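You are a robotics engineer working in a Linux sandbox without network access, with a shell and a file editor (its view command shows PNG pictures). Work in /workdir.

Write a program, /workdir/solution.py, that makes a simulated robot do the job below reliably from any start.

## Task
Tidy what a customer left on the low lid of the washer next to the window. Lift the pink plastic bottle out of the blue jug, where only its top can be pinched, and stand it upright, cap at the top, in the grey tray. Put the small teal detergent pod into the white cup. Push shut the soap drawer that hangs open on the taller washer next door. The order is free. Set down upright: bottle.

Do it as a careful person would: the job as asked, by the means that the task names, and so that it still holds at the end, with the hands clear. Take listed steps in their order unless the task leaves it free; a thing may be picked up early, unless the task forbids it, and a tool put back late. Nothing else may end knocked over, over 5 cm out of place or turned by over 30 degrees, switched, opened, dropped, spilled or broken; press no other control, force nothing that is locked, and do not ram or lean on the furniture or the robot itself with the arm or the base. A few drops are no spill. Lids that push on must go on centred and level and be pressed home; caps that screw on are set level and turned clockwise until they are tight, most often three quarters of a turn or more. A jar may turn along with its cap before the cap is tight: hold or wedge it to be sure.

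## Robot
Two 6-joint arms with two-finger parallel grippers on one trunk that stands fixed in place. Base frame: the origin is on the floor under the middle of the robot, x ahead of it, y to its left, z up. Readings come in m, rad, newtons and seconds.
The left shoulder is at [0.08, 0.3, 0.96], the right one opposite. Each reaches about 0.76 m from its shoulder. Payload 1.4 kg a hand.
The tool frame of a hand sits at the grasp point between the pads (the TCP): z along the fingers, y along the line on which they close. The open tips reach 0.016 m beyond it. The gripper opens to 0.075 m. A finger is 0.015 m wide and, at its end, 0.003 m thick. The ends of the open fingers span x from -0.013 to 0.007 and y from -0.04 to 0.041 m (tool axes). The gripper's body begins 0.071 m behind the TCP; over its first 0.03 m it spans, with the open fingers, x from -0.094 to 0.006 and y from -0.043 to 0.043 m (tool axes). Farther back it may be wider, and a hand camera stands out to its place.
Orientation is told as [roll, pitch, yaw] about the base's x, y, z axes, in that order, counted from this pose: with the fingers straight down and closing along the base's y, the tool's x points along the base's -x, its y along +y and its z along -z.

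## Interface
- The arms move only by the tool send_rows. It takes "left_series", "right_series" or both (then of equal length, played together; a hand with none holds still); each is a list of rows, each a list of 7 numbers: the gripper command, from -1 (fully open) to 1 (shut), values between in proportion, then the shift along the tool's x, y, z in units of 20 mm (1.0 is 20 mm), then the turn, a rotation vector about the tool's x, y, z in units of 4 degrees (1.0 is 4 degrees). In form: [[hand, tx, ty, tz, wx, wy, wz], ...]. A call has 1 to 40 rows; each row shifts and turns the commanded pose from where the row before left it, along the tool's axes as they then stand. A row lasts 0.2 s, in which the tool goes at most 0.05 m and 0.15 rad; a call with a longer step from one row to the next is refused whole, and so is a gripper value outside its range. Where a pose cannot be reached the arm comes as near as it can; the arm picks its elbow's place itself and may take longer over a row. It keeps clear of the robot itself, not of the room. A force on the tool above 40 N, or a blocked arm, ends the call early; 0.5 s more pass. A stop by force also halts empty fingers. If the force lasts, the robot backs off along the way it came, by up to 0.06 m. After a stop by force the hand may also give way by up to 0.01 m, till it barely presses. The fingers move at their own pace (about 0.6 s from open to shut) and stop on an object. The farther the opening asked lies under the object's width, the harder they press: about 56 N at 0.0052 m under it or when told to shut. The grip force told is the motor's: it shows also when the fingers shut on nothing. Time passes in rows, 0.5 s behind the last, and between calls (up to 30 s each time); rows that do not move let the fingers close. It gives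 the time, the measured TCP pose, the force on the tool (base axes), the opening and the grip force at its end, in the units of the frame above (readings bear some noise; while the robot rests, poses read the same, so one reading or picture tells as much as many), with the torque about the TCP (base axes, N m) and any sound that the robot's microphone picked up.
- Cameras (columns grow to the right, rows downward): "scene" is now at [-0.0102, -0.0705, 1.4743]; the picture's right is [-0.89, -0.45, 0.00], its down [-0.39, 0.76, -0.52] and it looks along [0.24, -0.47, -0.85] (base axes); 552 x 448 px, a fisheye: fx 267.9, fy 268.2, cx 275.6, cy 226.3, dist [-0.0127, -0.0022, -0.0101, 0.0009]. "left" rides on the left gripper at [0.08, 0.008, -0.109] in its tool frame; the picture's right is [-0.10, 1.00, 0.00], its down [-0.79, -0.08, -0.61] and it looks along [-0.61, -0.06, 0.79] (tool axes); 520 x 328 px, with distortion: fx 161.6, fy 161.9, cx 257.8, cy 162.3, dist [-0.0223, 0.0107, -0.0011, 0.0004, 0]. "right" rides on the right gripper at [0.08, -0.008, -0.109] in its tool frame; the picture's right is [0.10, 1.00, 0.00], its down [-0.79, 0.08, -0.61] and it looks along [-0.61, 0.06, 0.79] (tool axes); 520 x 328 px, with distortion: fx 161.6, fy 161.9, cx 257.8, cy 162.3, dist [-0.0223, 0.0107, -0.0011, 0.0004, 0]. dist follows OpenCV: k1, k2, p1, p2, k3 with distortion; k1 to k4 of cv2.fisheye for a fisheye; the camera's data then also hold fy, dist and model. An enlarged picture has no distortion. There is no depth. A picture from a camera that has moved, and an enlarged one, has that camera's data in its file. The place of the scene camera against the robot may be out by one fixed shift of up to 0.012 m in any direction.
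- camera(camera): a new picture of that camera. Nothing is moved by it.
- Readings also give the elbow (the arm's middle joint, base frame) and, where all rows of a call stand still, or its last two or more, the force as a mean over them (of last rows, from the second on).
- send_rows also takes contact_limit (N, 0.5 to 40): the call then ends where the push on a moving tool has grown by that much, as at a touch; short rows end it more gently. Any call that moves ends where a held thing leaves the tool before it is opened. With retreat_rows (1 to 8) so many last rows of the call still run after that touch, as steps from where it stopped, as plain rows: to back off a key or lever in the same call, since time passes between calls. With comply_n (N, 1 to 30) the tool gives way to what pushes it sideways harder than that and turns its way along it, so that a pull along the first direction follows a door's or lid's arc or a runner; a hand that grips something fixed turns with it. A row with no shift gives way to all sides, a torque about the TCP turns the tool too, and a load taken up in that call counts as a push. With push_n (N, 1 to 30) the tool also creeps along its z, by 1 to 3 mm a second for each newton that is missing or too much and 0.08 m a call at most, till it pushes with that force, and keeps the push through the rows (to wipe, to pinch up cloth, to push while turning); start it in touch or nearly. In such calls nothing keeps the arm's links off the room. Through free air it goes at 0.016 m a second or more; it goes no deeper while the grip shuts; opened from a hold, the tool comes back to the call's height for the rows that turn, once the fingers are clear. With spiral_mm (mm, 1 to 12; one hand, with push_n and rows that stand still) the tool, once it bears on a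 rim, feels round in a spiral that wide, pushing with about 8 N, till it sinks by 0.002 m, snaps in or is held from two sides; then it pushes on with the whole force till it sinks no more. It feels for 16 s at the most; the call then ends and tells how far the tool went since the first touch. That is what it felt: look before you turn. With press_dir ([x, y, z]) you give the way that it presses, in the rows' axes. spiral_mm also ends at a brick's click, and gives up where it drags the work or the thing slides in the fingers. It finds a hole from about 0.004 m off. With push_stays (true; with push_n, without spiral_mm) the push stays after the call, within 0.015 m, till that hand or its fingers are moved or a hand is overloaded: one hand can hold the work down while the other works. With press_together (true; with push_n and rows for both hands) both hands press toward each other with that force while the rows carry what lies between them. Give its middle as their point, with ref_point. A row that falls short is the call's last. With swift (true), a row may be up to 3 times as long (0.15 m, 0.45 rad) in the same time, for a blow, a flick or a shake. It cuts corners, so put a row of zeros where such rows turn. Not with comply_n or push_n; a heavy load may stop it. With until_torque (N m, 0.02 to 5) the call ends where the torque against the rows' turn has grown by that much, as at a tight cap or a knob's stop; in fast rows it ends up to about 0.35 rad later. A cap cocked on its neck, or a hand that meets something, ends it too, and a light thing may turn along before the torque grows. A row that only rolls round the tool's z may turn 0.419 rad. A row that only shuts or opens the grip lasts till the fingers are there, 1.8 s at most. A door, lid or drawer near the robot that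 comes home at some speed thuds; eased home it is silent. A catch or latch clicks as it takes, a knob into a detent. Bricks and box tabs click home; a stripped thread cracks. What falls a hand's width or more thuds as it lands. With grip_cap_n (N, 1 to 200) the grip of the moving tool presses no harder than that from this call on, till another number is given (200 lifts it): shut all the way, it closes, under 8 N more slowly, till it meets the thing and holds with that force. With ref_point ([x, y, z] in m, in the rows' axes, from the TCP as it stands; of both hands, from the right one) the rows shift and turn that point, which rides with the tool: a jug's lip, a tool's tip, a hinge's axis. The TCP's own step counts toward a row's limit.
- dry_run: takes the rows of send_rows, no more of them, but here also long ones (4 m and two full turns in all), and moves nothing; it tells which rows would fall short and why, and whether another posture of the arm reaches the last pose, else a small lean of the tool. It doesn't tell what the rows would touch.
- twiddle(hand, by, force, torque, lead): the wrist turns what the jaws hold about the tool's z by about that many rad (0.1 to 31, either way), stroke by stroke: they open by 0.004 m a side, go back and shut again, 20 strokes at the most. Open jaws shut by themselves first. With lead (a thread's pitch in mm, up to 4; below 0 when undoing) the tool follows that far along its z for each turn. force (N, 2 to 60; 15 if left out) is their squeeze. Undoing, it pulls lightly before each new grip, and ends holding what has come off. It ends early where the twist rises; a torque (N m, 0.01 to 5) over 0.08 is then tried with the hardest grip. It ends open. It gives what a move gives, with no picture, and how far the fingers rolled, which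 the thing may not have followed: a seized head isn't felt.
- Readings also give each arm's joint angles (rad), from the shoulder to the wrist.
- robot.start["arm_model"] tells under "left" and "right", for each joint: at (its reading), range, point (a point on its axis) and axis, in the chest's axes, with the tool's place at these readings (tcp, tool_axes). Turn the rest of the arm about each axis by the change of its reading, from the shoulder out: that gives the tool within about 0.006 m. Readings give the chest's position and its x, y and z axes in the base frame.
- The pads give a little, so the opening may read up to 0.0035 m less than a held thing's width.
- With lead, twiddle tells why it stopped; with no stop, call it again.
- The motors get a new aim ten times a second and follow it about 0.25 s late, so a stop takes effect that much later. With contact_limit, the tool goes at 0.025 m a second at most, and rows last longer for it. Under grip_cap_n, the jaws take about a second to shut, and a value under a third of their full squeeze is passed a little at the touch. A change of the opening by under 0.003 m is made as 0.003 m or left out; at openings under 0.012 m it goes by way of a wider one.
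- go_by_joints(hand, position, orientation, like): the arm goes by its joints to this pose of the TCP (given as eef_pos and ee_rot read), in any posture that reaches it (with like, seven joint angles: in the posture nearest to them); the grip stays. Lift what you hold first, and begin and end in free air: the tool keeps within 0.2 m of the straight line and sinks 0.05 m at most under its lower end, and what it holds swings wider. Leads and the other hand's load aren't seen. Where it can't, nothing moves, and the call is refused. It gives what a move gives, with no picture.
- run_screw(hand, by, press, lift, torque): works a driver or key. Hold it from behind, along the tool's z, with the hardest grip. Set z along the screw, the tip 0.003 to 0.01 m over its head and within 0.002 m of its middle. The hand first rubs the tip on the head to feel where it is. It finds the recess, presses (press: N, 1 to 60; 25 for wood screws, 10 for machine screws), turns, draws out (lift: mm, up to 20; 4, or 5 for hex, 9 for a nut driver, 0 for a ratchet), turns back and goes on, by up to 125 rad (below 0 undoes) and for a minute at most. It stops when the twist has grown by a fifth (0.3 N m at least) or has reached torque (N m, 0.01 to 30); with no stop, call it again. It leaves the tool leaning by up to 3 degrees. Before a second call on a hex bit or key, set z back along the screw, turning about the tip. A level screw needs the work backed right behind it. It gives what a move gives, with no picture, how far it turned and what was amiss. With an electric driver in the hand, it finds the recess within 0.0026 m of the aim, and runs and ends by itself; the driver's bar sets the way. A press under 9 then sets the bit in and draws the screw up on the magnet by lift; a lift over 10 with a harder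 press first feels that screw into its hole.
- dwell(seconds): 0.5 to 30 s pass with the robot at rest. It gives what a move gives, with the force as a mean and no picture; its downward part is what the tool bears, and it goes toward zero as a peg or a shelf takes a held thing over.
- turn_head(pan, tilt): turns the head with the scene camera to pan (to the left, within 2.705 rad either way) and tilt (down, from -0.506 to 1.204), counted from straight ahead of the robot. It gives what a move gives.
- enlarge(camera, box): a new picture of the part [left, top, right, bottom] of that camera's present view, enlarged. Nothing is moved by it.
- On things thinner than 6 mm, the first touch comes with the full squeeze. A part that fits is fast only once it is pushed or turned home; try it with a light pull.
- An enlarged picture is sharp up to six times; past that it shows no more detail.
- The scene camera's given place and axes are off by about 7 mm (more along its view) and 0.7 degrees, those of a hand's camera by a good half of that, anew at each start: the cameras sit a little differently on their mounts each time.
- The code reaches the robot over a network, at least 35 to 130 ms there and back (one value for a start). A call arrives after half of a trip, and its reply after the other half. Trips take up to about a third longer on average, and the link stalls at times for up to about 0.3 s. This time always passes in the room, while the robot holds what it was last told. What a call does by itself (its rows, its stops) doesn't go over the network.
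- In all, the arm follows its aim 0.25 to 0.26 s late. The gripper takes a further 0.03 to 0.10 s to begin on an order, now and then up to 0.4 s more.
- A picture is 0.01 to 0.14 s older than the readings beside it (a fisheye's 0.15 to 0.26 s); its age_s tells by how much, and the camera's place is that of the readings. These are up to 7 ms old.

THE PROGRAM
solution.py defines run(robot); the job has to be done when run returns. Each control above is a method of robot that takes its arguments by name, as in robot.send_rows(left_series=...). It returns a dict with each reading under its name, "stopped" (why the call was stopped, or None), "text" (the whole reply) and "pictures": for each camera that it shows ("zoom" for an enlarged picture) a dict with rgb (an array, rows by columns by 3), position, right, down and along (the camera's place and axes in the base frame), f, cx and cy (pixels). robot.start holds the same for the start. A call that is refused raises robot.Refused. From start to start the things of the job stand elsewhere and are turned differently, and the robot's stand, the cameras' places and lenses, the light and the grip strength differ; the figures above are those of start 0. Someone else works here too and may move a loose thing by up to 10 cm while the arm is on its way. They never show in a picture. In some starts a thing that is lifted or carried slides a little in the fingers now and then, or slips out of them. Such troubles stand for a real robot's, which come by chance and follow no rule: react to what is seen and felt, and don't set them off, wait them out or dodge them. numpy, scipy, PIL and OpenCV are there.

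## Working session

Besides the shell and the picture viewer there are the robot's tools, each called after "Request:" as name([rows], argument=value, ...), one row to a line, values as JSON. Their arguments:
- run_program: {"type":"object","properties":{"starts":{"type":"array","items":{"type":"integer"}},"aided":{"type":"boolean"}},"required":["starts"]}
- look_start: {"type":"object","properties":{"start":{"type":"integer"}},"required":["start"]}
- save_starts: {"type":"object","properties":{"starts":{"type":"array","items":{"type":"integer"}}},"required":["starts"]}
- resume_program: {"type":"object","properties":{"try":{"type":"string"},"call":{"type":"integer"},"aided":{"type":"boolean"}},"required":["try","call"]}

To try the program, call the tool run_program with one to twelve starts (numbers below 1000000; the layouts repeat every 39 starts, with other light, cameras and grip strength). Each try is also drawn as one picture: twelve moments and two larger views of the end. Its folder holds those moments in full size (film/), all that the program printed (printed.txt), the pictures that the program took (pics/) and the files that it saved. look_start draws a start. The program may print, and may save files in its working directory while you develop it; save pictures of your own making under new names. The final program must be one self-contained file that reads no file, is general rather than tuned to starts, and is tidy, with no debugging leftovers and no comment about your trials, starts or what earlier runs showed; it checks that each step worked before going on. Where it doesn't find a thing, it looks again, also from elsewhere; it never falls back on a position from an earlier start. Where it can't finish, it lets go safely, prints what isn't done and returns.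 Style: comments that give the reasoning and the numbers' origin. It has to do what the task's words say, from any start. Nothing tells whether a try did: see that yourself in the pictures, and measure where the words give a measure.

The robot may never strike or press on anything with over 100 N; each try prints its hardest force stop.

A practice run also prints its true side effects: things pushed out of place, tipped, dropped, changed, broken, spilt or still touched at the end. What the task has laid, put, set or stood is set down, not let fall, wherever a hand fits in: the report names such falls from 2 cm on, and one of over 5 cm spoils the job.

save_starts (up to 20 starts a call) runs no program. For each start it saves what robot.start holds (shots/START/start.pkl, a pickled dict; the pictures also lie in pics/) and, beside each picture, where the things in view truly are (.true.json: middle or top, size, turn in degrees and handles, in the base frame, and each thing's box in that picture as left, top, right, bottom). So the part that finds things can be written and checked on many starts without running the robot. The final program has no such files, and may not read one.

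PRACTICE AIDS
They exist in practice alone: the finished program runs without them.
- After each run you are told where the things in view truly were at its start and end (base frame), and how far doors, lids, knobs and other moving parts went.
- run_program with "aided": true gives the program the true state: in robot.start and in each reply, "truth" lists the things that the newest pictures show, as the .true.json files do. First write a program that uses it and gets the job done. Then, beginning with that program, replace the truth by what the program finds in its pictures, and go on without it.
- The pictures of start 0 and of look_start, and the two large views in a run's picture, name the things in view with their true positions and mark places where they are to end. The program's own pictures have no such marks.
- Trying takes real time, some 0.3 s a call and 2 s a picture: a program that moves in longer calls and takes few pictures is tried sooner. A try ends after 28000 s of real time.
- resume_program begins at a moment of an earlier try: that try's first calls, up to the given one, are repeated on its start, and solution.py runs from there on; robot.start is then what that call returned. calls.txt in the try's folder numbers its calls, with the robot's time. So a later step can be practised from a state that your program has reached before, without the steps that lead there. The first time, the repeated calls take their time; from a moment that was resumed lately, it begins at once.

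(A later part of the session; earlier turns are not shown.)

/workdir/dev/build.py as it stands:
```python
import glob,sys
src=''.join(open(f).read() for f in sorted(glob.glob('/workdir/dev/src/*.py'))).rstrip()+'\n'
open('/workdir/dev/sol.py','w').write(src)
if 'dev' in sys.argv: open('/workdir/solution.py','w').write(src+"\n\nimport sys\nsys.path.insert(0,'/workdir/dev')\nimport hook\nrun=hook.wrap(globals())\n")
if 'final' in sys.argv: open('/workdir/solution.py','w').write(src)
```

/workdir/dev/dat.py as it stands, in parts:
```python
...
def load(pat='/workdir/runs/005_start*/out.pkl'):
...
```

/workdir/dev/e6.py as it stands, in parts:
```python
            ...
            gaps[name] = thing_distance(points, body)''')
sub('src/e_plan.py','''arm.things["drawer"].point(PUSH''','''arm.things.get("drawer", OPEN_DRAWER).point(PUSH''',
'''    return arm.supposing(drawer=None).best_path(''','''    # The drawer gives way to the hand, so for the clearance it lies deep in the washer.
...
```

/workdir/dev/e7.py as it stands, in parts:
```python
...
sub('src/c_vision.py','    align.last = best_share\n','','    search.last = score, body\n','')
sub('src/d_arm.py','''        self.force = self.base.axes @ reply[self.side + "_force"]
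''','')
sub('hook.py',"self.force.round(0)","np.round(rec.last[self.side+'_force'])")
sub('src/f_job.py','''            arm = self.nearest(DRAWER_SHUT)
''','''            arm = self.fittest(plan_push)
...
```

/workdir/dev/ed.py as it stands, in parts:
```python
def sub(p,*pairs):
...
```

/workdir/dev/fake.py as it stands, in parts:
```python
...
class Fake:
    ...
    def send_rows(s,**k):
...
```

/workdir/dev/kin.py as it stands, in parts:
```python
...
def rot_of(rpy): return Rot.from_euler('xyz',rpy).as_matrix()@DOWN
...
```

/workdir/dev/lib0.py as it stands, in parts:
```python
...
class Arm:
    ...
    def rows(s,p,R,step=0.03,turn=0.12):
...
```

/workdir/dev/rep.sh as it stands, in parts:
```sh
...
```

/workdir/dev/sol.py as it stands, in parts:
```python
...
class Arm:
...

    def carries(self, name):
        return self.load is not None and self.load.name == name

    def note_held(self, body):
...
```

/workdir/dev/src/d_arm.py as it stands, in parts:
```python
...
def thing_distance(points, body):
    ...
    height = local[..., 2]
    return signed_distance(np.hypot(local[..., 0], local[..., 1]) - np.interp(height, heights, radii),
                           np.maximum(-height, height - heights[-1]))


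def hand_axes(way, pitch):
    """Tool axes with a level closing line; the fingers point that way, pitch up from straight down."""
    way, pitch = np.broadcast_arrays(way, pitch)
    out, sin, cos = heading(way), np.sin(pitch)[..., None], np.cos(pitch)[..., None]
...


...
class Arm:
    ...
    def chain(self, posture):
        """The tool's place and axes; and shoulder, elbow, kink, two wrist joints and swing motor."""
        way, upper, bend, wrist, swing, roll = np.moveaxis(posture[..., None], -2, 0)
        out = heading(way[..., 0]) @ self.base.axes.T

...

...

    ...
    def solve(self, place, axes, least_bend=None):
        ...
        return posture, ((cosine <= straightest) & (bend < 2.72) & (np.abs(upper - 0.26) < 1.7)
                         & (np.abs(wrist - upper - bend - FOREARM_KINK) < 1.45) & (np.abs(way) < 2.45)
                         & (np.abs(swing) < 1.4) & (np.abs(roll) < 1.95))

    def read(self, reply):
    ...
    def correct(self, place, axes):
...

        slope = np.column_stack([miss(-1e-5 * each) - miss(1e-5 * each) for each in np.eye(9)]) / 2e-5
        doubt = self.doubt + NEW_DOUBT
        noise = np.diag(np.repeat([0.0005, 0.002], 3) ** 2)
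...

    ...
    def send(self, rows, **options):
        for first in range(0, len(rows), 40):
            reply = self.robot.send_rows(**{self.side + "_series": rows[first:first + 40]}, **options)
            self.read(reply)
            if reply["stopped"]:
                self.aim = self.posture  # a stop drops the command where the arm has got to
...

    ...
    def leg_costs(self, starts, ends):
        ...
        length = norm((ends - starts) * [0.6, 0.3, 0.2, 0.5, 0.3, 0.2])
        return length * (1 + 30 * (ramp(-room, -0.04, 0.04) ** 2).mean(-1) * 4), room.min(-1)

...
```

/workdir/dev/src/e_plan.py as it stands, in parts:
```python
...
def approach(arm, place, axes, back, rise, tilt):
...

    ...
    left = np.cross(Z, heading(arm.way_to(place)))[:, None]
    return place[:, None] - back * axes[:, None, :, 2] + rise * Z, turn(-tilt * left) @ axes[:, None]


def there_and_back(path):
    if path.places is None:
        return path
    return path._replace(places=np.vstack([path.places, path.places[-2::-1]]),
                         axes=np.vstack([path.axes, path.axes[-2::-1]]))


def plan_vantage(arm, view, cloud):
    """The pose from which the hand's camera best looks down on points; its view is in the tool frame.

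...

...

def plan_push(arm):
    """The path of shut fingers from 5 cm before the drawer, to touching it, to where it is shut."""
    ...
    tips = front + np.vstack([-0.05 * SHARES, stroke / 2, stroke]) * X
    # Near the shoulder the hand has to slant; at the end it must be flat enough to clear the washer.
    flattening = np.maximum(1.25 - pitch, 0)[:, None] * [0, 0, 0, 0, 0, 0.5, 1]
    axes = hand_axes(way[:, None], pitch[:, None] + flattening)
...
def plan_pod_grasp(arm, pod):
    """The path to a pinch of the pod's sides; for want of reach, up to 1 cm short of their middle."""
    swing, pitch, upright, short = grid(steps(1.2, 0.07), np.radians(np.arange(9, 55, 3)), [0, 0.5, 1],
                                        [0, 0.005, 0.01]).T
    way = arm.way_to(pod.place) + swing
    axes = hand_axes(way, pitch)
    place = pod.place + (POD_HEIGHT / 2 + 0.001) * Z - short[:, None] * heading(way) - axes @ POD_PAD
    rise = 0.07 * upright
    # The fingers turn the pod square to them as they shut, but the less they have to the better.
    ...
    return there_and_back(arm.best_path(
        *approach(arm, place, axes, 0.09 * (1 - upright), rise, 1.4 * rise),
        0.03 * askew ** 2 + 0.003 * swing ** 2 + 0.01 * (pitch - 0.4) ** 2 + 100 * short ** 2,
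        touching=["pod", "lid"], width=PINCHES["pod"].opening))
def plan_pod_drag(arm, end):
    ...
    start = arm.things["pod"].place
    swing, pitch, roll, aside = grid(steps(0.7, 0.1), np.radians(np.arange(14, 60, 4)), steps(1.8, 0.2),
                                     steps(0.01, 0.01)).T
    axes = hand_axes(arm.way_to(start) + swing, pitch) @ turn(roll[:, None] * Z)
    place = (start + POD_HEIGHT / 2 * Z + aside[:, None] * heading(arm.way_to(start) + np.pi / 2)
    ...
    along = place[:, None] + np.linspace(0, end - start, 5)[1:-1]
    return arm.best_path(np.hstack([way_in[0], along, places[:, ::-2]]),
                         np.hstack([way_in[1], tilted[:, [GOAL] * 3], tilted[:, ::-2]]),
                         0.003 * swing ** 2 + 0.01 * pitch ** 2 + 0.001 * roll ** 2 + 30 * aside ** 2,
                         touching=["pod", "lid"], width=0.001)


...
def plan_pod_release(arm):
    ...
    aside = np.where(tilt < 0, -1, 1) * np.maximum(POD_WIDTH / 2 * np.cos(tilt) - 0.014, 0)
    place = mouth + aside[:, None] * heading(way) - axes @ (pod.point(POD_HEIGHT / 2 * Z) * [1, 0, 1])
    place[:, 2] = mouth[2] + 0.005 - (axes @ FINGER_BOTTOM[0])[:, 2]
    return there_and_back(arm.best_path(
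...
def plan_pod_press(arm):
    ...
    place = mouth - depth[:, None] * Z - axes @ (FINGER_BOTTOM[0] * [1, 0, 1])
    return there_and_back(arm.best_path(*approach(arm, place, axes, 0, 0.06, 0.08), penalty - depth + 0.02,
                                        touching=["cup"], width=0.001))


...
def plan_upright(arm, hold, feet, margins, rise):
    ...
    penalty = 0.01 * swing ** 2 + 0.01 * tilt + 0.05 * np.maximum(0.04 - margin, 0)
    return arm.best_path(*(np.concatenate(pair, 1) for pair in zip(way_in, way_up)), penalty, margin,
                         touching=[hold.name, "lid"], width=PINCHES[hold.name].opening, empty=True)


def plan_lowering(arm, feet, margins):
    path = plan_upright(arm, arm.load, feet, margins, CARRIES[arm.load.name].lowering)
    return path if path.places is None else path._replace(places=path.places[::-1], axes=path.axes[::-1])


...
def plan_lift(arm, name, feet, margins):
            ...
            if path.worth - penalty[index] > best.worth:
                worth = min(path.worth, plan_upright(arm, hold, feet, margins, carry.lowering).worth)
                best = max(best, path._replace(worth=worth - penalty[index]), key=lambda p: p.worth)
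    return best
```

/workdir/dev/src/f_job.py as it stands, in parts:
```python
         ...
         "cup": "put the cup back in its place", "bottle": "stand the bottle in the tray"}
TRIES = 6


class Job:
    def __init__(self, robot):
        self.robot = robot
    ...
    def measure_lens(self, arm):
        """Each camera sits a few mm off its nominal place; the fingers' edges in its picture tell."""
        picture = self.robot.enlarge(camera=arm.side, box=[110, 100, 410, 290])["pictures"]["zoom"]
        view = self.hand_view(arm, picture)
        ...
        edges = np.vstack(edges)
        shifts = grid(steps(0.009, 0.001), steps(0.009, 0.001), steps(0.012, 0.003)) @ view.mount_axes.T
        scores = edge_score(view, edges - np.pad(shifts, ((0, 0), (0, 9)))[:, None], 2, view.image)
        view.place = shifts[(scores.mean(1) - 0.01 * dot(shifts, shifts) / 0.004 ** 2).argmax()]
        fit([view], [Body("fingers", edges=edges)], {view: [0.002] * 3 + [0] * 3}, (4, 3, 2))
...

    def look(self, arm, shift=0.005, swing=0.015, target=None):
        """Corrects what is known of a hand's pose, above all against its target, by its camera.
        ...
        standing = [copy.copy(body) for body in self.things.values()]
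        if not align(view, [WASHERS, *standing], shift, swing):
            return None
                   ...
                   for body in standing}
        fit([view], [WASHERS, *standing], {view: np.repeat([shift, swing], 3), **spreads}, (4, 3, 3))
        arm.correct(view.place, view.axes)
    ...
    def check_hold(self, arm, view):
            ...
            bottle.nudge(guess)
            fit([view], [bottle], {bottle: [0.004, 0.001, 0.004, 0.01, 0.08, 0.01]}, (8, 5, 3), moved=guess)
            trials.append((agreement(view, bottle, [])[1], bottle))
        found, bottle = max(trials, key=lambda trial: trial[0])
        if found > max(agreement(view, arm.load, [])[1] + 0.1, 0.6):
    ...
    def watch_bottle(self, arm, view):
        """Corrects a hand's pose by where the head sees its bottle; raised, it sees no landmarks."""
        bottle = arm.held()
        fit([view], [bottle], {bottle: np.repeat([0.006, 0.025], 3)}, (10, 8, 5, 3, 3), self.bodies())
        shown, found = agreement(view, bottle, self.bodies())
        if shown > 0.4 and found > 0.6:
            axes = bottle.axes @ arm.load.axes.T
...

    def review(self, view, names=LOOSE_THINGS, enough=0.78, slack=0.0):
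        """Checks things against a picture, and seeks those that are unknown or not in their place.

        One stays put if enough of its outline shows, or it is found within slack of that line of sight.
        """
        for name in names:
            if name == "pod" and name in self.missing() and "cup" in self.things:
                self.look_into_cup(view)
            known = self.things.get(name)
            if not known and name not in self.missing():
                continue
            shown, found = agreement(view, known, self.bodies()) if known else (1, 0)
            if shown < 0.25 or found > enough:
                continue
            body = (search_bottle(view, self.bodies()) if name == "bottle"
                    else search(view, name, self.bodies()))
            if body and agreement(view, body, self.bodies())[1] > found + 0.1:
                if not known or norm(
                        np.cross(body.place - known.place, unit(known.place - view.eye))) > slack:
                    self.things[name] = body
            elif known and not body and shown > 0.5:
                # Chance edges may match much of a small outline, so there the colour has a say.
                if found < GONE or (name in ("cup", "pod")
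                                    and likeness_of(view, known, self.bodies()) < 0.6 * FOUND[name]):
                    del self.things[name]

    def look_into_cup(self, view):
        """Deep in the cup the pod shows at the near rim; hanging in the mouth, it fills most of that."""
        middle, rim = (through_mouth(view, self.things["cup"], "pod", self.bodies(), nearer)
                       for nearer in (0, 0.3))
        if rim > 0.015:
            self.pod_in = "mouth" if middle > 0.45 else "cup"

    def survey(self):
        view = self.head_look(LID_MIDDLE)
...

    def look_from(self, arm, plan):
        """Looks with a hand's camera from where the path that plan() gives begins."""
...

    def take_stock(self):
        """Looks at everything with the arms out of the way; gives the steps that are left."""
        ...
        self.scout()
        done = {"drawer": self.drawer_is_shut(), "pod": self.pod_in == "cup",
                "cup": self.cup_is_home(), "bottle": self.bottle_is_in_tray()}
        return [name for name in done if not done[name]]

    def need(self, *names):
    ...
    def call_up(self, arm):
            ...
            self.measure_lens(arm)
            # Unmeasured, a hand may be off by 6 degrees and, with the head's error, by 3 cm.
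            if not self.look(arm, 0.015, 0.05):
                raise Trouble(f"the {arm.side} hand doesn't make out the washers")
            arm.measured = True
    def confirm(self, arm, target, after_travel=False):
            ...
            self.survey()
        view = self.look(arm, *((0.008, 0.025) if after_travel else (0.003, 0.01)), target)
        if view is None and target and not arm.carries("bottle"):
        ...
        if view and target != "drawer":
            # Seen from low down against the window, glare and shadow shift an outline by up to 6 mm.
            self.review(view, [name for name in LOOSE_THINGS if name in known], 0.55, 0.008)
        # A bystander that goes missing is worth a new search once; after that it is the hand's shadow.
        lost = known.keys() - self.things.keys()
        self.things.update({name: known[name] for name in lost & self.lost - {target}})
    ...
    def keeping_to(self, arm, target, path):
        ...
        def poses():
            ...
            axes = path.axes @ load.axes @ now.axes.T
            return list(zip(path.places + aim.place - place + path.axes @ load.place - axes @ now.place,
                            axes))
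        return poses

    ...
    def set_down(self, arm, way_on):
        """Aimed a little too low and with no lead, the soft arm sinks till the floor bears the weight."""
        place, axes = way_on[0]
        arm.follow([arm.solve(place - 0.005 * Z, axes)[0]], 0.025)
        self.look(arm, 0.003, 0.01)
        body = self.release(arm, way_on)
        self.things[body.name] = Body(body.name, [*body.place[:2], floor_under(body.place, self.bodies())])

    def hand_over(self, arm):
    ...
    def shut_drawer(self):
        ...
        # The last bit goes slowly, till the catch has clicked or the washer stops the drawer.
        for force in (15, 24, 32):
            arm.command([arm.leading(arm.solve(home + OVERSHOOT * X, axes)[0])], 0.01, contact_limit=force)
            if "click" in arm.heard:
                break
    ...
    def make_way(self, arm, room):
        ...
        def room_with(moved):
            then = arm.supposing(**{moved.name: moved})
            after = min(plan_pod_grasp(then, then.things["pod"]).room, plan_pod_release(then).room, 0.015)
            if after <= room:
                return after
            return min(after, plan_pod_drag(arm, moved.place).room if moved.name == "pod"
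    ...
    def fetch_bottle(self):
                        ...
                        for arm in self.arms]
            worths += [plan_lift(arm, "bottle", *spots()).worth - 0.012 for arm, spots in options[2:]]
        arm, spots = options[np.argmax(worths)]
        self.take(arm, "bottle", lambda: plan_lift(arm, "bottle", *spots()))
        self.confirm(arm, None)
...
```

```bash
cd /workdir/dev; cat > e9.py <<'EOF'
from ed import sub
sub('src/e_plan.py',
('def plan_vantage(','def plan_push('),
'''def plan_vantage(arm, view, cloud, side):
    """The pose from which the hand's camera best sees points, from 28 cm off on that side of them.

    The view is one of that camera, in the tool frame. A rolled hand holds the camera out to the
    side, which gets it 15 cm farther than beneath the hand.
    """
    spot = np.r_[cloud.mean(0)[:2], cloud[:, 2].min()]
    way = arm.way_to(spot) - bearing(arm.base.axes[:, 0])
    postures = grid(way + steps(0.3, 0.1), np.arange(-0.4, 1.1, 0.2), np.arange(0.4, 2.1, 0.27),
                    np.arange(1.9, 2.9, 0.15), [0], steps(1.8, 0.6))
    places, axes = arm.pose(postures)

    def hidden(points):
        return 1 - view.sees((points - places[:, None]) @ axes, view.robot_depth).mean(1)

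    sight = places + axes @ view.mount_place - spot
    penalty = (0.05 * np.arccos(np.minimum(unit(sight) @ side, np.cos(0.3)))
               + 0.5 * (sight @ side - 0.28) ** 2 + 0.003 * np.abs(postures[:, 5])
               + 0.1 * hidden(cloud) + 0.01 * hidden(LANDMARKS[::20, :3]))
    return arm.best_path(places[:, None], axes[:, None], penalty)


''',
'''    return place[:, None] - back * axes[:, None, :, 2] + rise * Z, turn(-tilt * left) @ axes[:, None]
''','''    return (place[:, None] - back * axes[:, None, :, 2] + rise * Z,
            turn(-tilt * left) @ axes[:, None])
''',
'''    # Near the shoulder the hand has to slant; at the end it must be flat enough to clear the washer.
''','''    # Near the shoulder the hand has to slant; at the end it must lie flat to clear the washer.
''',
'''    """The path to a pinch of the pod's sides; for want of reach, up to 1 cm short of their middle."""
    swing, pitch, upright, short = grid(steps(1.2, 0.07), np.radians(np.arange(9, 55, 3)), [0, 0.5, 1],
                                        [0, 0.005, 0.01]).T
''','''    """The path to a pinch of the pod's sides; for want of reach, up to 1 cm off their middle."""
    swing, pitch, upright, short = grid(steps(1.2, 0.07), np.radians(np.arange(9, 55, 3)),
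                                        [0, 0.5, 1], [0, 0.005, 0.01]).T
''',
'''    place = pod.place + (POD_HEIGHT / 2 + 0.001) * Z - short[:, None] * heading(way) - axes @ POD_PAD
''','''    pad = pod.place + (POD_HEIGHT / 2 + 0.001) * Z - short[:, None] * heading(way)
''',
'''        *approach(arm, place, axes, 0.09 * (1 - upright), rise, 1.4 * rise),
''','''        *approach(arm, pad - axes @ POD_PAD, axes, 0.09 * (1 - upright), rise, 1.4 * rise),
''',
'''    swing, pitch, roll, aside = grid(steps(0.7, 0.1), np.radians(np.arange(14, 60, 4)), steps(1.8, 0.2),
                                     steps(0.01, 0.01)).T
''','''    swing, pitch, roll, aside = grid(steps(0.7, 0.1), np.radians(np.arange(14, 60, 4)),
                                     steps(1.8, 0.2), steps(0.01, 0.01)).T
''',
'''    return arm.best_path(np.hstack([way_in[0], along, places[:, ::-2]]),
                         np.hstack([way_in[1], tilted[:, [GOAL] * 3], tilted[:, ::-2]]),
                         0.003 * swing ** 2 + 0.01 * pitch ** 2 + 0.001 * roll ** 2 + 30 * aside ** 2,
                         touching=["pod", "lid"], width=0.001)
''','''    penalty = 0.003 * swing ** 2 + 0.01 * pitch ** 2 + 0.001 * roll ** 2 + 30 * aside ** 2
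    return arm.best_path(np.hstack([way_in[0], along, places[:, ::-2]]),
                         np.hstack([way_in[1], tilted[:, [GOAL] * 3], tilted[:, ::-2]]),
                         penalty, touching=["pod", "lid"], width=0.001)
''',
'''    place = mouth + aside[:, None] * heading(way) - axes @ (pod.point(POD_HEIGHT / 2 * Z) * [1, 0, 1])
''','''    middle = pod.point(POD_HEIGHT / 2 * Z) * [1, 0, 1]
    place = mouth + aside[:, None] * heading(way) - axes @ middle
''',
'''    return there_and_back(arm.best_path(*approach(arm, place, axes, 0, 0.06, 0.08), penalty - depth + 0.02,
                                        touching=["cup"], width=0.001))
''','''    return there_and_back(arm.best_path(*approach(arm, place, axes, 0, 0.06, 0.08),
                                        penalty - depth + 0.02, touching=["cup"], width=0.001))
''',
'''    return arm.best_path(*(np.concatenate(pair, 1) for pair in zip(way_in, way_up)), penalty, margin,
                         touching=[hold.name, "lid"], width=PINCHES[hold.name].opening, empty=True)
''','''    return arm.best_path(*map(np.hstack, zip(way_in, way_up)), penalty, margin,
                         touching=[hold.name, "lid"], width=PINCHES[hold.name].opening, empty=True)
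''',
'''    return path if path.places is None else path._replace(places=path.places[::-1], axes=path.axes[::-1])
''','''    if path.places is None:
        return path
    return path._replace(places=path.places[::-1], axes=path.axes[::-1])
''',
'''                worth = min(path.worth, plan_upright(arm, hold, feet, margins, carry.lowering).worth)
                best = max(best, path._replace(worth=worth - penalty[index]), key=lambda p: p.worth)
''','''                lowering = plan_upright(arm, hold, feet, margins, carry.lowering)
                worth = min(path.worth, lowering.worth) - penalty[index]
                if worth > best.worth:
                    best = path._replace(worth=worth)
''')
sub('src/d_arm.py',
'''    return signed_distance(np.hypot(local[..., 0], local[..., 1]) - np.interp(height, heights, radii),
''','''    return signed_distance(norm(local[..., :2]) - np.interp(height, heights, radii),
''',
'''    """Tool axes with a level closing line; the fingers point that way, pitch up from straight down."""
''','''    """Tool axes that close level; the fingers point that way, pitched up from straight down."""
''',
'''        """The tool's place and axes; and shoulder, elbow, kink, two wrist joints and swing motor."""
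''','''        """The tool's place and axes; and shoulder, elbow, kink, wrist joints and swing motor."""
''',
'''                         & (np.abs(wrist - upper - bend - FOREARM_KINK) < 1.45) & (np.abs(way) < 2.45)
                         & (np.abs(swing) < 1.4) & (np.abs(roll) < 1.95))
''','''                         & (np.abs(wrist - upper - bend - FOREARM_KINK) < 1.45)
                         & (np.abs(way) < 2.45) & (np.abs(swing) < 1.4) & (np.abs(roll) < 1.95))
''',
'''        slope = np.column_stack([miss(-1e-5 * each) - miss(1e-5 * each) for each in np.eye(9)]) / 2e-5
''','''        slope = np.column_stack([miss(-each) - miss(each) for each in 1e-5 * np.eye(9)]) / 2e-5
''',
'''        for first in range(0, len(rows), 40):
            reply = self.robot.send_rows(**{self.side + "_series": rows[first:first + 40]}, **options)
''','''        for first in range(0, len(rows), 40):
            options[self.side + "_series"] = rows[first:first + 40]
            reply = self.robot.send_rows(**options)
''',
'''(1 + 30 * (ramp(-room, -0.04, 0.04) ** 2).mean(-1) * 4)''','''(1 + 120 * (ramp(-room, -0.04, 0.04) ** 2).mean(-1))''')
sub('src/f_job.py',
'''TRIES = 6
''','''TRIES = 6
# How far (m, rad) a hand may be from where it is thought to be. Unmeasured, that is up to 6
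# degrees and, with the head's error, 3 cm; after a look it grows anew with the change of posture.
UNMEASURED, AFTER_TRAVEL, AFTER_GLIDE = (0.015, 0.05), (0.008, 0.025), (0.003, 0.01)
''',
'''        """Each camera sits a few mm off its nominal place; the fingers' edges in its picture tell."""
''','''        """Each camera sits a few mm off its nominal place, as the fingers in its picture tell."""
''',
'''        shifts = grid(steps(0.009, 0.001), steps(0.009, 0.001), steps(0.012, 0.003)) @ view.mount_axes.T
''','''        shifts = grid(steps(0.009, 0.001), steps(0.009, 0.001), steps(0.012, 0.003))
        shifts = shifts @ view.mount_axes.T
''',
'''    def look(self, arm, shift=0.005, swing=0.015, target=None):''','''    def look(self, arm, doubt, target=None):''',
'''        if not align(view, [WASHERS, *standing], shift, swing):''','''        if not align(view, [WASHERS, *standing], *doubt):''',
'''{view: np.repeat([shift, swing], 3), **spreads}''','''{view: np.repeat(doubt, 3), **spreads}''',
'''            fit([view], [bottle], {bottle: [0.004, 0.001, 0.004, 0.01, 0.08, 0.01]}, (8, 5, 3), moved=guess)
''','''            fit([view], [bottle], {bottle: [0.004, 0.001, 0.004, 0.01, 0.08, 0.01]}, (8, 5, 3),
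                moved=guess)
''',
'''        """Corrects a hand's pose by where the head sees its bottle; raised, it sees no landmarks."""
        bottle = arm.held()
        fit([view], [bottle], {bottle: np.repeat([0.006, 0.025], 3)}, (10, 8, 5, 3, 3), self.bodies())
        shown, found = agreement(view, bottle, self.bodies())
''','''        """Corrects a hand by where the head sees its bottle: raised, the hand sees no landmarks."""
        bottle, bodies = arm.held(), self.bodies()
        fit([view], [bottle], {bottle: np.repeat([0.006, 0.025], 3)}, (10, 8, 5, 3, 3), bodies)
        shown, found = agreement(view, bottle, bodies)
''',
('    def review(self','    def survey('),
'''    def review(self, view, names=LOOSE_THINGS, enough=0.78, slack=0.0):
        """Checks things against a picture, and seeks those that are unknown or not in their place.

        A thing stays put if enough of its outline shows, or if it is found within slack of the
        line of sight to its place.
        """
        for name in names:
            if name == "pod" and name in self.missing() and "cup" in self.things:
                self.look_into_cup(view)
            known, bodies = self.things.get(name), self.bodies()
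            if not known and name not in self.missing():
                continue
            shown, found = agreement(view, known, bodies) if known else (1, 0)
            if shown < 0.25 or found > enough:
                continue
            body = search_bottle(view, bodies) if name == "bottle" else search(view, name, bodies)
            if body and agreement(view, body, bodies)[1] > found + 0.1:
                if not known or slack < norm(np.cross(body.place - known.place,
                                                      unit(known.place - view.eye))):
                    self.things[name] = body
            elif known and not body and shown > 0.5:
                # Chance edges may match much of a small outline, so there the colour has a say.
                if found < GONE or (name in ("cup", "pod")
                                    and likeness_of(view, known, bodies) < 0.6 * FOUND[name]):
                    del self.things[name]

    def look_into_cup(self, view):
        """Deep in the cup the pod shows at the near rim; hanging in the mouth, it fills that."""
        middle, rim = (through_mouth(view, self.things["cup"], "pod", self.bodies(), nearer)
                       for nearer in (0, 0.3))
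        if rim > 0.015:
            self.pod_in = "mouth" if middle > 0.45 else "cup"

''',
('    def look_from(','    def take_stock('),
'''    def look_at(self, cloud, side):
        """Looks at points from one side, with the camera of the nearest hand that is free to."""
        middle = cloud.mean(0)
        arm = min(self.arms, key=lambda arm: (arm.carries("bottle"), norm(middle - arm.pivot)))
        self.call_up(arm)
        path = plan_vantage(arm, self.tool_views[arm], cloud, side)
        if path.places is None:
            return None
        arm.travel(path.places[0], path.axes[0])
        return self.look(arm, AFTER_TRAVEL)

    def look_down(self, cloud):
        view = self.look_at(cloud, Z)
        if view:
            self.review(view, enough=0.6)

    def look_over_cup(self):
        self.look_down(self.things["cup"].point(round_solid((0.045, 0), (0.045, CUP_HEIGHT))[::6]))

    def seek_drawer(self, view):
        self.things.pop("drawer", None)
        drawer = view and search_drawer(view)
        if drawer:
            self.things["drawer"] = drawer

    def scout(self):
        """Seeks with the hands' cameras what the head has missed: behind things, and in the cup.

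        With an arm gone from its parking place, the head also sees what that hid.
        """
        if "drawer" not in self.things:
            self.seek_drawer(self.look_at(OPEN_DRAWER.point(grid([0, 0.15], [-0.06, 0.06], [0, 0.1])),
                                          unit(1.2 * Z - X)))
        for y in (-0.21, 0.0, 0.21):
            if self.missing():
                self.look_down(grid(np.linspace(0, 0.25, 4), y + steps(0.11, 0.11),
                                    [LID, LID + 0.06]))
                self.survey()
        if "pod" in self.missing() and "cup" in self.things:
            self.look_over_cup()

''',
'''        done = {"drawer": self.drawer_is_shut(), "pod": self.pod_in == "cup",
                "cup": self.cup_is_home(), "bottle": self.bottle_is_in_tray()}
''','''        done = {"drawer": self.drawer_is_shut(),
                "pod": self.pod_in == "cup" and "cup" in self.things,
                "cup": self.cup_is_home(), "bottle": self.bottle_is_in_tray()}
''',
'''            # Unmeasured, a hand may be off by 6 degrees and, with the head's error, by 3 cm.
            if not self.look(arm, 0.015, 0.05):
''','''            if not self.look(arm, UNMEASURED):
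''',
'''self.look(arm, *((0.008, 0.025) if after_travel else (0.003, 0.01)), target)''','''self.look(arm, AFTER_TRAVEL if after_travel else AFTER_GLIDE, target)''',
'''            # Seen from low down against the window, glare and shadow shift an outline by up to 6 mm.
''','''            # From low down against the window, glare and shadow shift an outline by up to 6 mm.
''',
'''        # A bystander that goes missing is worth a new search once; after that it is the hand's shadow.
''','''        # A bystander that goes missing is worth one new search; after that it is the hand's shadow.
''',
'''            return list(zip(path.places + aim.place - place + path.axes @ load.place - axes @ now.place,
                            axes))
''','''            shifts = aim.place - place + path.axes @ load.place - axes @ now.place
            return list(zip(path.places + shifts, axes))
''',
'''        """Aimed a little too low and with no lead, the soft arm sinks till the floor bears the weight."""
''','''        """Aimed 5 mm too low and with no lead, the soft arm sinks till the floor bears the load."""
''',
'''self.look(arm, 0.003, 0.01)''','''self.look(arm, AFTER_GLIDE)''',
'''        self.things[body.name] = Body(body.name, [*body.place[:2], floor_under(body.place, self.bodies())])
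''','''        floor = floor_under(body.place, self.bodies())
        self.things[body.name] = Body(body.name, [*body.place[:2], floor])
''',
'''        for force in (15, 24, 32):
            arm.command([arm.leading(arm.solve(home + OVERSHOOT * X, axes)[0])], 0.01, contact_limit=force)
''','''        beyond = arm.solve(home + OVERSHOOT * X, axes)[0]
        for force in (15, 24, 32):
            arm.command([arm.leading(beyond)], 0.01, contact_limit=force)
''',
'''            after = min(plan_pod_grasp(then, then.things["pod"]).room, plan_pod_release(then).room, 0.015)
''','''            after = min(plan_pod_grasp(then, then.things["pod"]).room,
                        plan_pod_release(then).room, 0.015)
''',
'''            worths += [plan_lift(arm, "bottle", *spots()).worth - 0.012 for arm, spots in options[2:]]
''','''            worths += [plan_lift(arm, "bottle", *spots()).worth - 0.012
                       for arm, spots in options[2:]]
''')
EOF
python e9.py && python build.py && awk 'length>100{print FILENAME": "FNR": "$0}' src/*.py; OMP_NUM_THREADS=1 python -W ignore fake.py 2 8 23 7
```

```text
src/d_arm.py: 223:         """What the arm hides from the head, with 12 mm to spare for what isn't known of its pose."""
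src/d_arm.py: 348:         """Friction and weight leave the arm off its aim, so the aim is led on by what is missing."""
src/e_plan.py: 130:     tilted, by 50 degrees if that can be done, with its lower edge well inside: 14 mm off the middle.
src/e_plan.py: 162:     """The hand's pose that stands the held thing on this foot, with the fingers pointing that way."""
src/f_job.py: 206:             self.seek_drawer(self.look_at(OPEN_DRAWER.point(grid([0, 0.15], [-0.06, 0.06], [0, 0.1])),
 2 123s  53 calls cpu  5 low 0.024 left close_in          tilt  3 podtilt 40; slant 9 h 0.25 roll -1.8; None; 
 8 172s  89 calls cpu 12 low 0.025 right close_in bottle  tilt  6 cup [ 1. -7.]; podtilt 40; slant 13 h 0.27 roll -1.8; cup [-1.  7.]; None; 
23 118s  53 calls cpu  4 low 0.029 right close_in bottle  tilt  0 podtilt 29; slant 23 h 0.28 roll -1.2; None; 
 7 123s  53 calls cpu  5 low 0.022 right close_in bottle  tilt 20 podtilt 36; slant 17 h 0.30 roll -1.8; None; 
```

```bash
cd /workdir/dev; cat > e10.py <<'EOF'
from ed import sub
sub('src/d_arm.py',
'''"""What the arm hides from the head, with 12 mm to spare for what isn't known of its pose."""''','''"""What the arm hides from the head, with 12 mm to spare for the doubt about its pose."""''',
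'''"""Friction and weight leave the arm off its aim, so the aim is led on by what is missing."""''','''"""Friction and weight leave the arm off its aim, so that is led on by what is missing."""''',
'''    def carries(self, name):
        return self.load is not None and self.load.name == name
''','''    def carries(self, *names):
        return self.load is not None and self.load.name in names
''')
sub('src/e_plan.py',
'''tilted, by 50 degrees if that can be done, with its lower edge well inside: 14 mm off the middle.''','''tilted, by 50 degrees if it can be, with its lower edge well inside: 14 mm off the middle.''',
'''"""The hand's pose that stands the held thing on this foot, with the fingers pointing that way."""''','''"""The hand's pose that stands the held thing on this foot, the fingers pointing that way."""''')
sub('src/f_job.py',
'''            self.seek_drawer(self.look_at(OPEN_DRAWER.point(grid([0, 0.15], [-0.06, 0.06], [0, 0.1])),
                                          unit(1.2 * Z - X)))
''','''            run_out = OPEN_DRAWER.point(grid([0, 0.15], [-0.06, 0.06], [0, 0.095]))
            self.seek_drawer(self.look_at(run_out, unit(1.2 * Z - X)))
''',
'''(arm.carries("bottle"), norm(middle - arm.pivot))''','''(arm.carries(*CARRIES), norm(middle - arm.pivot))''')
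EOF
python e10.py && python build.py && awk 'length>100{print FILENAME": "FNR": "$0}' src/*.py
cat > y1.py <<'EOF'
import pickle,numpy as np
from sol import *
from u3 import world
from kin import rot_of
for n in range(39):
    th,arms=world(n); th.pop('drawer'); st=pickle.load(open(f'/workdir/shots/{n}/start.pkl','rb'))
    cloud=OPEN_DRAWER.point(grid([0, 0.15], [-0.06, 0.06], [0, 0.095])); side=unit(1.2*Z-X)
    arm=min(arms,key=lambda a:norm(cloud.mean(0)-a.pivot))
    v=View(st['pictures'][arm.side],st[arm.side+'_eef_pos'],rot_of(st[arm.side+'_ee_rot'])); v.place,v.axes=np.zeros(3),np.eye(3); v.robot_depth=v.depth_map(arm.hand_clouds())
    p=plan_vantage(arm,v,cloud,side)
    if p.places is None: print(n,'none'); continue
    v.place,v.axes=p.places[0],p.axes[0]
    sh=[len(visible_edges(v,Body('drawer',DRAWER_SHUT-o*X),[])[0]) for o in(0,.05,.1,.13)]
    print(n,arm.side,'room %.3f'%p.room,'eye',(v.eye-DRAWER_SHUT).round(2),'edges',sh,'lm',len(visible_edges(v,WASHERS,[])[0]),'roll %.1f'%arm.solve(p.places[0],p.axes[0])[0][5])
EOF
OMP_NUM_THREADS=1 python -W ignore y1.py
```

```text
0 right room 0.098 eye [-0.28 -0.1   0.27] edges [80, 80, 80, 80] lm 177 roll 0.6
1 right room 0.072 eye [-0.25 -0.08  0.25] edges [68, 80, 80, 80] lm 198 roll 1.2
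2 left room 0.070 eye [-0.27  0.05  0.26] edges [67, 76, 80, 80] lm 256 roll 0.0
3 left room 0.039 eye [-0.26  0.08  0.19] edges [76, 80, 80, 80] lm 258 roll 0.0
4 left room 0.070 eye [-0.3   0.06  0.22] edges [79, 80, 80, 80] lm 277 roll -0.0
5 left room 0.071 eye [-0.29  0.09  0.22] edges [80, 80, 80, 80] lm 277 roll 0.0
6 left room 0.070 eye [-0.29  0.05  0.22] edges [80, 80, 80, 80] lm 278 roll 0.0
7 left room 0.070 eye [-0.26  0.07  0.26] edges [69, 77, 80, 80] lm 282 roll -0.0
8 left room 0.086 eye [-0.26  0.1   0.26] edges [79, 80, 80, 80] lm 293 roll 0.0
9 left room 0.025 eye [-0.26  0.07  0.2 ] edges [67, 75, 79, 80] lm 252 roll -0.0
10 left room 0.079 eye [-0.28  0.09  0.25] edges [75, 80, 80, 80] lm 280 roll 0.0
11 left room 0.070 eye [-0.26  0.07  0.26] edges [69, 77, 80, 80] lm 280 roll -0.0
12 left room 0.070 eye [-0.28  0.01  0.22] edges [80, 80, 80, 80] lm 271 roll 0.0
13 left room 0.070 eye [-0.3   0.05  0.22] edges [80, 80, 80, 80] lm 276 roll -0.0
14 left room 0.070 eye [-0.27  0.06  0.26] edges [68, 76, 80, 80] lm 269 roll -0.0
15 left room 0.056 eye [-0.3   0.05  0.23] edges [71, 76, 80, 80] lm 257 roll -0.0
16 right room 0.059 eye [-0.24 -0.08  0.28] edges [71, 80, 80, 80] lm 192 roll 1.2
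17 left room 0.070 eye [-0.28  0.09  0.22] edges [80, 80, 80, 80] lm 275 roll 0.0
18 left room 0.070 eye [-0.31  0.06  0.22] edges [78, 80, 80, 80] lm 276 roll 0.0
19 left room 0.070 eye [-0.28  0.06  0.22] edges [80, 80, 80, 80] lm 280 roll -0.0
20 left room 0.056 eye [-0.27  0.05  0.23] edges [75, 78, 80, 80] lm 265 roll 0.0
21 left room 0.070 eye [-0.28  0.05  0.22] edges [80, 80, 80, 80] lm 277 roll -0.0
22 left room 0.048 eye [-0.3   0.03  0.18] edges [80, 80, 80, 80] lm 278 roll -0.0
23 right room 0.102 eye [-0.29 -0.1   0.27] edges [80, 80, 80, 80] lm 173 roll 0.6
24 right room 0.038 eye [-0.25 -0.09  0.23] edges [65, 70, 77, 80] lm 157 roll 1.2
25 left room 0.028 eye [-0.29  0.06  0.18] edges [73, 77, 79, 80] lm 250 roll 0.0
26 left room 0.068 eye [-0.25  0.05  0.26] edges [72, 77, 80, 80] lm 261 roll 0.0
27 left room 0.025 eye [-0.26  0.08  0.2 ] edges [67, 75, 79, 80] lm 259 roll -0.0
28 left room 0.085 eye [-0.26  0.09  0.26] edges [79, 80, 80, 80] lm 291 roll 0.0
29 left room 0.079 eye [-0.29  0.1   0.25] edges [74, 79, 80, 80] lm 278 roll -0.0
30 left room 0.079 eye [-0.28  0.08  0.25] edges [76, 80, 80, 80] lm 280 roll 0.0
31 left room 0.078 eye [-0.26  0.07  0.26] edges [80, 80, 80, 80] lm 287 roll 0.0
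32 left room 0.080 eye [-0.26  0.09  0.26] edges [80, 80, 80, 80] lm 291 roll 0.0
33 left room 0.056 eye [-0.3   0.05  0.23] edges [70, 77, 80, 80] lm 259 roll -0.0
34 left room 0.070 eye [-0.31  0.06  0.22] edges [79, 80, 80, 80] lm 277 roll 0.0
35 left room 0.056 eye [-0.27  0.06  0.23] edges [74, 77, 80, 80] lm 272 roll 0.0
36 left room 0.070 eye [-0.3   0.06  0.22] edges [79, 80, 80, 80] lm 279 roll -0.0
37 left room 0.070 eye [-0.27  0.05  0.26] edges [69, 76, 80, 80] lm 259 roll -0.0
38 left room 0.028 eye [-0.28  0.07  0.18] edges [74, 77, 80, 80] lm 252 roll -0.0
```

```bash
cd /workdir/dev; cp faults_off2.py faults.py; python build.py dev; cp -r src src_022
```

```text
(no output)
```

Request:
run_program(starts=[195,202,204], aided=true)

```text
start 195: the program ran to its end; ended at 204 s after 137 calls; force stops 0; side effects: none; picture: runs/022_start195/film.png
truly, at the start (base frame, m): opened softener bottle middle [0.379, -0.652, 1.008], turned -129.0 degrees; counter catch tray middle [0.481, -0.464, 0.935], turned -80.0 degrees; detergent pod middle [0.282, -0.766, 0.914], turned -93.0 degrees; dosing cup middle [0.189, -0.81, 0.948], turned -132.0 degrees; washer 3 soap drawer middle [0.551, -0.168, 0.794], slid to 0.1 (shut 0.0, open 0.15); washer 3 stop key middle [0.671, -0.101, 0.934], slid to -0.0 (shut 0.0, open 0.003); wringer drip jug middle [0.379, -0.652, 0.97], turned -129.0 degrees; washer 4 quick key middle [0.679, -0.548, 0.964], slid to -0.0 (shut 0.0, open 0.003); washer 4 gentle key middle [0.701, -0.522, 0.964], slid to -0.0 (shut 0.0, open 0.003); washer 4 rinse key middle [0.657, -0.574, 0.964], slid to -0.0 (shut 0.0, open 0.003); washer 4 normal key middle [0.722, -0.496, 0.964], slid to -0.0 (shut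 0.0, open 0.003); washer 3 start key middle [0.703, -0.063, 0.934], slid to -0.0 (shut 0.0, open 0.003); washer 4 door middle [0.324, -0.525, 0.572], turned to 0.0 degrees (shut 0.0, open 92.0); washer 4 cold key middle [0.683, -0.551, 0.996], slid to -0.0 (shut 0.0, open 0.003); washer 4 warm key middle [0.705, -0.525, 0.996], slid to -0.0 (shut 0.0, open 0.003); washer 4 hot key middle [0.726, -0.499, 0.996], slid to -0.0 (shut 0.0, open 0.003)
truly, at the end (base frame, m): opened softener bottle middle [0.499, -0.464, 1.008], turned -102.0 degrees; counter catch tray middle [0.481, -0.464, 0.935], turned -80.0 degrees; dosing cup middle [0.19, -0.816, 0.948], turned -131.0 degrees; washer 3 soap drawer middle [0.628, -0.231, 0.794], slid to 0.0 (shut 0.0, open 0.15); washer 4 soap drawer middle [0.192, -0.765, 0.794], slid to 0.0 (shut 0.0, open 0.15); wringer drip jug middle [0.378, -0.65, 0.97], turned -130.0 degrees; lid middle [0.499, -0.464, 1.099], turned -102.0 degrees
truly, parts that move: washer 3 soap drawer slides from 0 (shut) to 150 (open) mm: 100 at the start, 0 to 100 on the way, 0 at the end; washer 3 stop key slides from 0 (shut) to 3 (open) mm: -0 at the start, -0 to -0 on the way, -0 at the end; washer 4 quick key slides from 0 (shut) to 3 (open) mm: -0 at the start, -0 to -0 on the way, -0 at the end; washer 4 gentle key slides from 0 (shut) to 3 (open) mm: -0 at the start, -0 to -0 on the way, -0 at the end; washer 4 rinse key slides from 0 (shut) to 3 (open) mm: -0 at the start, -0 to -0 on the way, -0 at the end; washer 4 normal key slides from 0 (shut) to 3 (open) mm: -0 at the start, -0 to -0 on the way, -0 at the end; washer 3 start key slides from 0 (shut) to 3 (open) mm: -0 at the start, -0 to -0 on the way, -0 at the end; washer 4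 door turns from 0 (shut) to 92 (open) degrees: 0 at the start, 0 to 0 on the way, 0 at the end
All done.

start 202: the program ran to its end; ended at 242 s after 137 calls; force stops 0; side effects: none; picture: runs/022_start202/film.png
truly, at the start (base frame, m): opened softener bottle middle [0.741, -0.057, 1.008], turned -87.0 degrees; counter catch tray middle [0.692, 0.121, 0.935], turned -93.0 degrees; detergent pod middle [0.614, -0.03, 0.914], turned 145.0 degrees; dosing cup middle [0.732, -0.184, 0.948], turned 42.0 degrees; washer 3 soap drawer middle [0.483, 0.266, 0.794], slid to 0.1 (shut 0.0, open 0.15); washer 3 stop key middle [0.527, 0.396, 0.934], slid to -0.0 (shut 0.0, open 0.003); washer 3 start key middle [0.524, 0.446, 0.934], slid to -0.0 (shut 0.0, open 0.003); washer 4 soap drawer middle [0.622, -0.417, 0.794], slid to 0.0 (shut 0.0, open 0.15); washer 4 door middle [0.558, -0.15, 0.572], turned to 0.0 degrees (shut 0.0, open 92.0); washer 3 door middle [0.519, 0.539, 0.572], turned to 0.0 degrees (shut 0.0, open 112.0); wringer drip jug middle [0.741, -0.057, 0.97], turned -87.0 degrees
truly, at the end (base frame, m): opened softener bottle middle [0.661, 0.106, 1.008], turned -72.0 degrees; counter catch tray middle [0.692, 0.121, 0.935], turned -93.0 degrees; detergent pod middle [0.725, -0.185, 0.929]; dosing cup middle [0.728, -0.185, 0.948], turned 43.0 degrees; washer 3 soap drawer middle [0.583, 0.272, 0.794], slid to -0.0 (shut 0.0, open 0.15); washer 3 rinse key middle [0.516, 0.571, 0.927], slid to -0.0 (shut 0.0, open 0.003); washer 3 cold key middle [0.519, 0.605, 0.959], slid to -0.0 (shut 0.0, open 0.003); washer 3 quick key middle [0.514, 0.605, 0.927], slid to -0.0 (shut 0.0, open 0.003); washer 3 warm key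 middle [0.518, 0.639, 0.959], slid to -0.0 (shut 0.0, open 0.003); washer 3 gentle key middle [0.512, 0.639, 0.927], slid to -0.0 (shut 0.0, open 0.003); washer 3 start key middle [0.524, 0.446, 0.934], slid to -0.0 (shut 0.0, open 0.003); washer 3 hot key middle [0.516, 0.673, 0.959], slid to -0.0 (shut 0.0, open 0.003); washer 3 normal key middle [0.511, 0.673, 0.927], slid to -0.0 (shut 0.0, open 0.003); washer 3 stop key middle [0.527, 0.396, 0.934], slid to -0.0 (shut 0.0, open 0.003); washer 4 soap drawer middle [0.622, -0.417, 0.794], slid to 0.0 (shut 0.0, open 0.15); washer 3 vault lock middle [0.538, 0.788, 0.93], turned to 0.0 degrees (shut 0.0, open 90.0)
truly, parts that move: washer 3 soap drawer slides from 0 (shut) to 150 (open) mm: 100 at the start, -0 to 100 on the way, -0 at the end; washer 3 stop key slides from 0 (shut) to 3 (open) mm: -0 at the start, -0 to -0 on the way, -0 at the end; washer 3 start key slides from 0 (shut) to 3 (open) mm: -0 at the start, -0 to -0 on the way, -0 at the end; washer 4 soap drawer slides from 0 (shut) to 150 (open) mm: 0 at the start, 0 to 0 on the way, 0 at the end; washer 4 door turns from 0 (shut) to 92 (open) degrees: 0 at the start, 0 to 0 on the way, 0 at the end; washer 3 door turns from 0 (shut) to 112 (open) degrees: 0 at the start, 0 to 0 on the way, 0 at the end; washer 3 rinse key slides from 0 (shut) to 3 (open) mm: -0 at the start, -0 to -0 on the way, -0 at the end; washer 3 cold key slides from 0 (shut) to 3 (open) mm: -0 at the start, -0 to -0 on the way, -0 at the end
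All done.

start 204: the program ran to its end; ended at 214 s after 132 calls; force stops 0; side effects: none; picture: runs/022_start204/film.png
truly, at the start (base frame, m): opened softener bottle middle [0.706, -0.13, 1.008], turned -92.0 degrees; counter catch tray middle [0.675, 0.064, 0.935], turned -114.0 degrees; detergent pod middle [0.611, -0.241, 0.914], turned -65.0 degrees; dosing cup middle [0.754, -0.371, 0.948], turned 172.0 degrees; washer 3 soap drawer middle [0.546, 0.247, 0.794], slid to 0.1 (shut 0.0, open 0.15); washer 3 stop key middle [0.602, 0.373, 0.934], slid to -0.0 (shut 0.0, open 0.003); washer 3 start key middle [0.603, 0.423, 0.934], slid to -0.0 (shut 0.0, open 0.003); washer 4 soap drawer middle [0.62, -0.446, 0.794], slid to 0.0 (shut 0.0, open 0.15); washer 3 rinse key middle [0.607, 0.548, 0.927], slid to -0.0 (shut 0.0, open 0.003); washer 3 quick key middle [0.608, 0.582, 0.927], slid to -0.0 (shut 0.0, open 0.003); wringer drip jug middle [0.706, -0.13, 0.97], turned -92.0 degrees; washer 3 gentle key middle [0.609, 0.616, 0.927], slid to -0.0 (shut 0.0, open 0.003); washer 4 door middle [0.581, -0.174, 0.572], turned to 0.0 degrees (shut 0.0, open 92.0); washer 3 normal key middle [0.611, 0.65, 0.927], slid to -0.0 (shut 0.0, open 0.003); lid middle [0.706, -0.13, 1.099], turned -92.0 degrees; washer 3 hot key middle [0.616, 0.65, 0.959], slid to -0.0 (shut 0.0, open 0.003)
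truly, at the end (base frame, m): opened softener bottle middle [0.665, 0.068, 1.008], turned -75.0 degrees; counter catch tray middle [0.675, 0.064, 0.935], turned -114.0 degrees; detergent pod middle [0.762, -0.374, 0.932]; dosing cup middle [0.756, -0.372, 0.948], turned 171.0 degrees; washer 3 soap drawer middle [0.646, 0.244, 0.794], slid to -0.0 (shut 0.0, open 0.15); washer 3 start key middle [0.603, 0.423, 0.934], slid to -0.0 (shut 0.0, open 0.003); washer 3 rinse key middle [0.607, 0.548, 0.927], slid to -0.0 (shut 0.0, open 0.003); washer 3 cold key middle [0.613, 0.582, 0.959], slid to -0.0 (shut 0.0, open 0.003); washer 3 quick key middle [0.608, 0.582, 0.927], slid to -0.0 (shut 0.0, open 0.003); washer 3 stop key middle [0.602, 0.373, 0.934], slid to -0.0 (shut 0.0, open 0.003); washer 4 soap drawer middle [0.62, -0.446, 0.794], slid to 0.0 (shut 0.0, open 0.15); washer 3 warm key middle [0.614, 0.616, 0.959], slid to -0.0 (shut 0.0, open 0.003); washer 3 gentle key middle [0.609, 0.616, 0.927], slid to -0.0 (shut 0.0, open 0.003); washer 3 hot key middle [0.616, 0.65, 0.959], slid to -0.0 (shut 0.0, open 0.003); washer 3 normal key middle [0.611, 0.65, 0.927], slid to -0.0 (shut 0.0, open 0.003)
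truly, parts that move: washer 3 soap drawer slides from 0 (shut) to 150 (open) mm: 100 at the start, -0 to 100 on the way, -0 at the end; washer 3 stop key slides from 0 (shut) to 3 (open) mm: -0 at the start, -0 to -0 on the way, -0 at the end; washer 3 start key slides from 0 (shut) to 3 (open) mm: -0 at the start, -0 to -0 on the way, -0 at the end; washer 4 soap drawer slides from 0 (shut) to 150 (open) mm: 0 at the start, 0 to 0 on the way, 0 at the end; washer 3 rinse key slides from 0 (shut) to 3 (open) mm: -0 at the start, -0 to -0 on the way, -0 at the end; washer 3 quick key slides from 0 (shut) to 3 (open) mm: -0 at the start, -0 to -0 on the way, -0 at the end; washer 3 gentle key slides from 0 (shut) to 3 (open) mm: -0 at the start, -0 to -0 on the way, -0 at the end; washer 4 door turns from 0 (shut) to 92 (open) degrees: 0 at the start, 0 to 0 on the way, 0 at the end
All done.
```

```bash
cd /workdir/dev; rm faults.py; bash rep.sh 022; grep -h search_drawer ../runs/022*/log.txt | cut -c1-120; python v3.py 022; cat > names.py <<'EOF'
import ast,re,collections
s=open('sol.py').read(); t=ast.parse(s)
use=collections.Counter()
for n in ast.walk(t):
    if isinstance(n,ast.Name) and isinstance(n.ctx,ast.Load): use[n.id]+=1
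    if isinstance(n,ast.Attribute) and isinstance(n.ctx,ast.Load): use[n.attr]+=1
for n in ast.walk(t):
    if isinstance(n,(ast.FunctionDef,ast.ClassDef)) and not use[n.name] and not n.name.startswith('__'): print('unused def',n.name)
    if isinstance(n,ast.Name) and isinstance(n.ctx,ast.Store) and not use[n.id] and n.id!='_': print('unused name',n.id,n.lineno)
    if isinstance(n,ast.Attribute) and isinstance(n.ctx,ast.Store) and not use[n.attr]: print('unused attr',n.attr,n.lineno)
for f in ast.walk(t):
    if isinstance(f,ast.FunctionDef):
        loc={n.id for n in ast.walk(f) if isinstance(n,ast.Name) and isinstance(n.ctx,ast.Load)}
        for a in f.args.args:
            if a.arg not in loc: print('unused arg',f.name,a.arg)
        for n in ast.walk(f):
            if isinstance(n,ast.Name) and isinstance(n.ctx,ast.Store) and n.id not in loc and n.id!='_': print('unused local',f.name,n.id)
import builtins
defs={n.id for n in ast.walk(t) if isinstance(n,ast.Name) and isinstance(n.ctx,ast.Store)}|{n.name for n in ast.walk(t) if isinstance(n,(ast.FunctionDef,ast.ClassDef,ast.ExceptHandler))}|{n.arg for n in ast.walk(t) if isinstance(n,ast.arg)}|set(dir(builtins))|{'np','cv2','copy','collections','itertools','Rotation'}
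print('undefined',{n.id for n in ast.walk(t) if isinstance(n,ast.Name)}-defs)
EOF
python names.py
```

```text
## 022_start195: All done. 
 76 124.9 TRUTH cup [ 1. -6. 0.] 0
 98 157.9 TRUTH jug [-5. 5. 0.] 0
103 161.9 TRUTH jug [ 3. -3. 0.] 0
## 022_start202: All done. 
 34 81.2 text: heard: click
 83 152.5 TRUTH cup [-4. -1. 0.] 0
## 022_start204: All done. 
 14   29.5    search_drawer ('open 98.7', (0.975, np.float32(0.81660575)))
 40   85.7    search_drawer ('open -0.9', (1.0, np.float32(0.8848715)))
 14   32.4    search_drawer ('open 99.8', (1.0, np.float32(0.73139846)))
 40   97.0    search_drawer ('open -1.0', (1.0, np.float32(0.8855855)))
 17   37.4    search_drawer ('open 100.1', (1.0, np.float32(0.7113935)))
 36   77.5    search_drawer ('open -0.8', (1.0, np.float32(0.8910262)))
022_start195 pod-cup [  1.  -3. -18.] 136 / 137 gap 27..27 F 2.8 max 2.9 min 1.8
022_start202 pod-cup [ -3.   0. -19.] 136 / 137 gap 27..27 F 3.0 max 3.0 min 2.0
022_start204 pod-cup [  6.  -2. -16.] 131 / 132 gap 27..27 F 3.4 max 3.4 min 2.2
unused def run
unused arg hand_view self
unused arg check_hold self
unused arg back_out self
undefined set()
```

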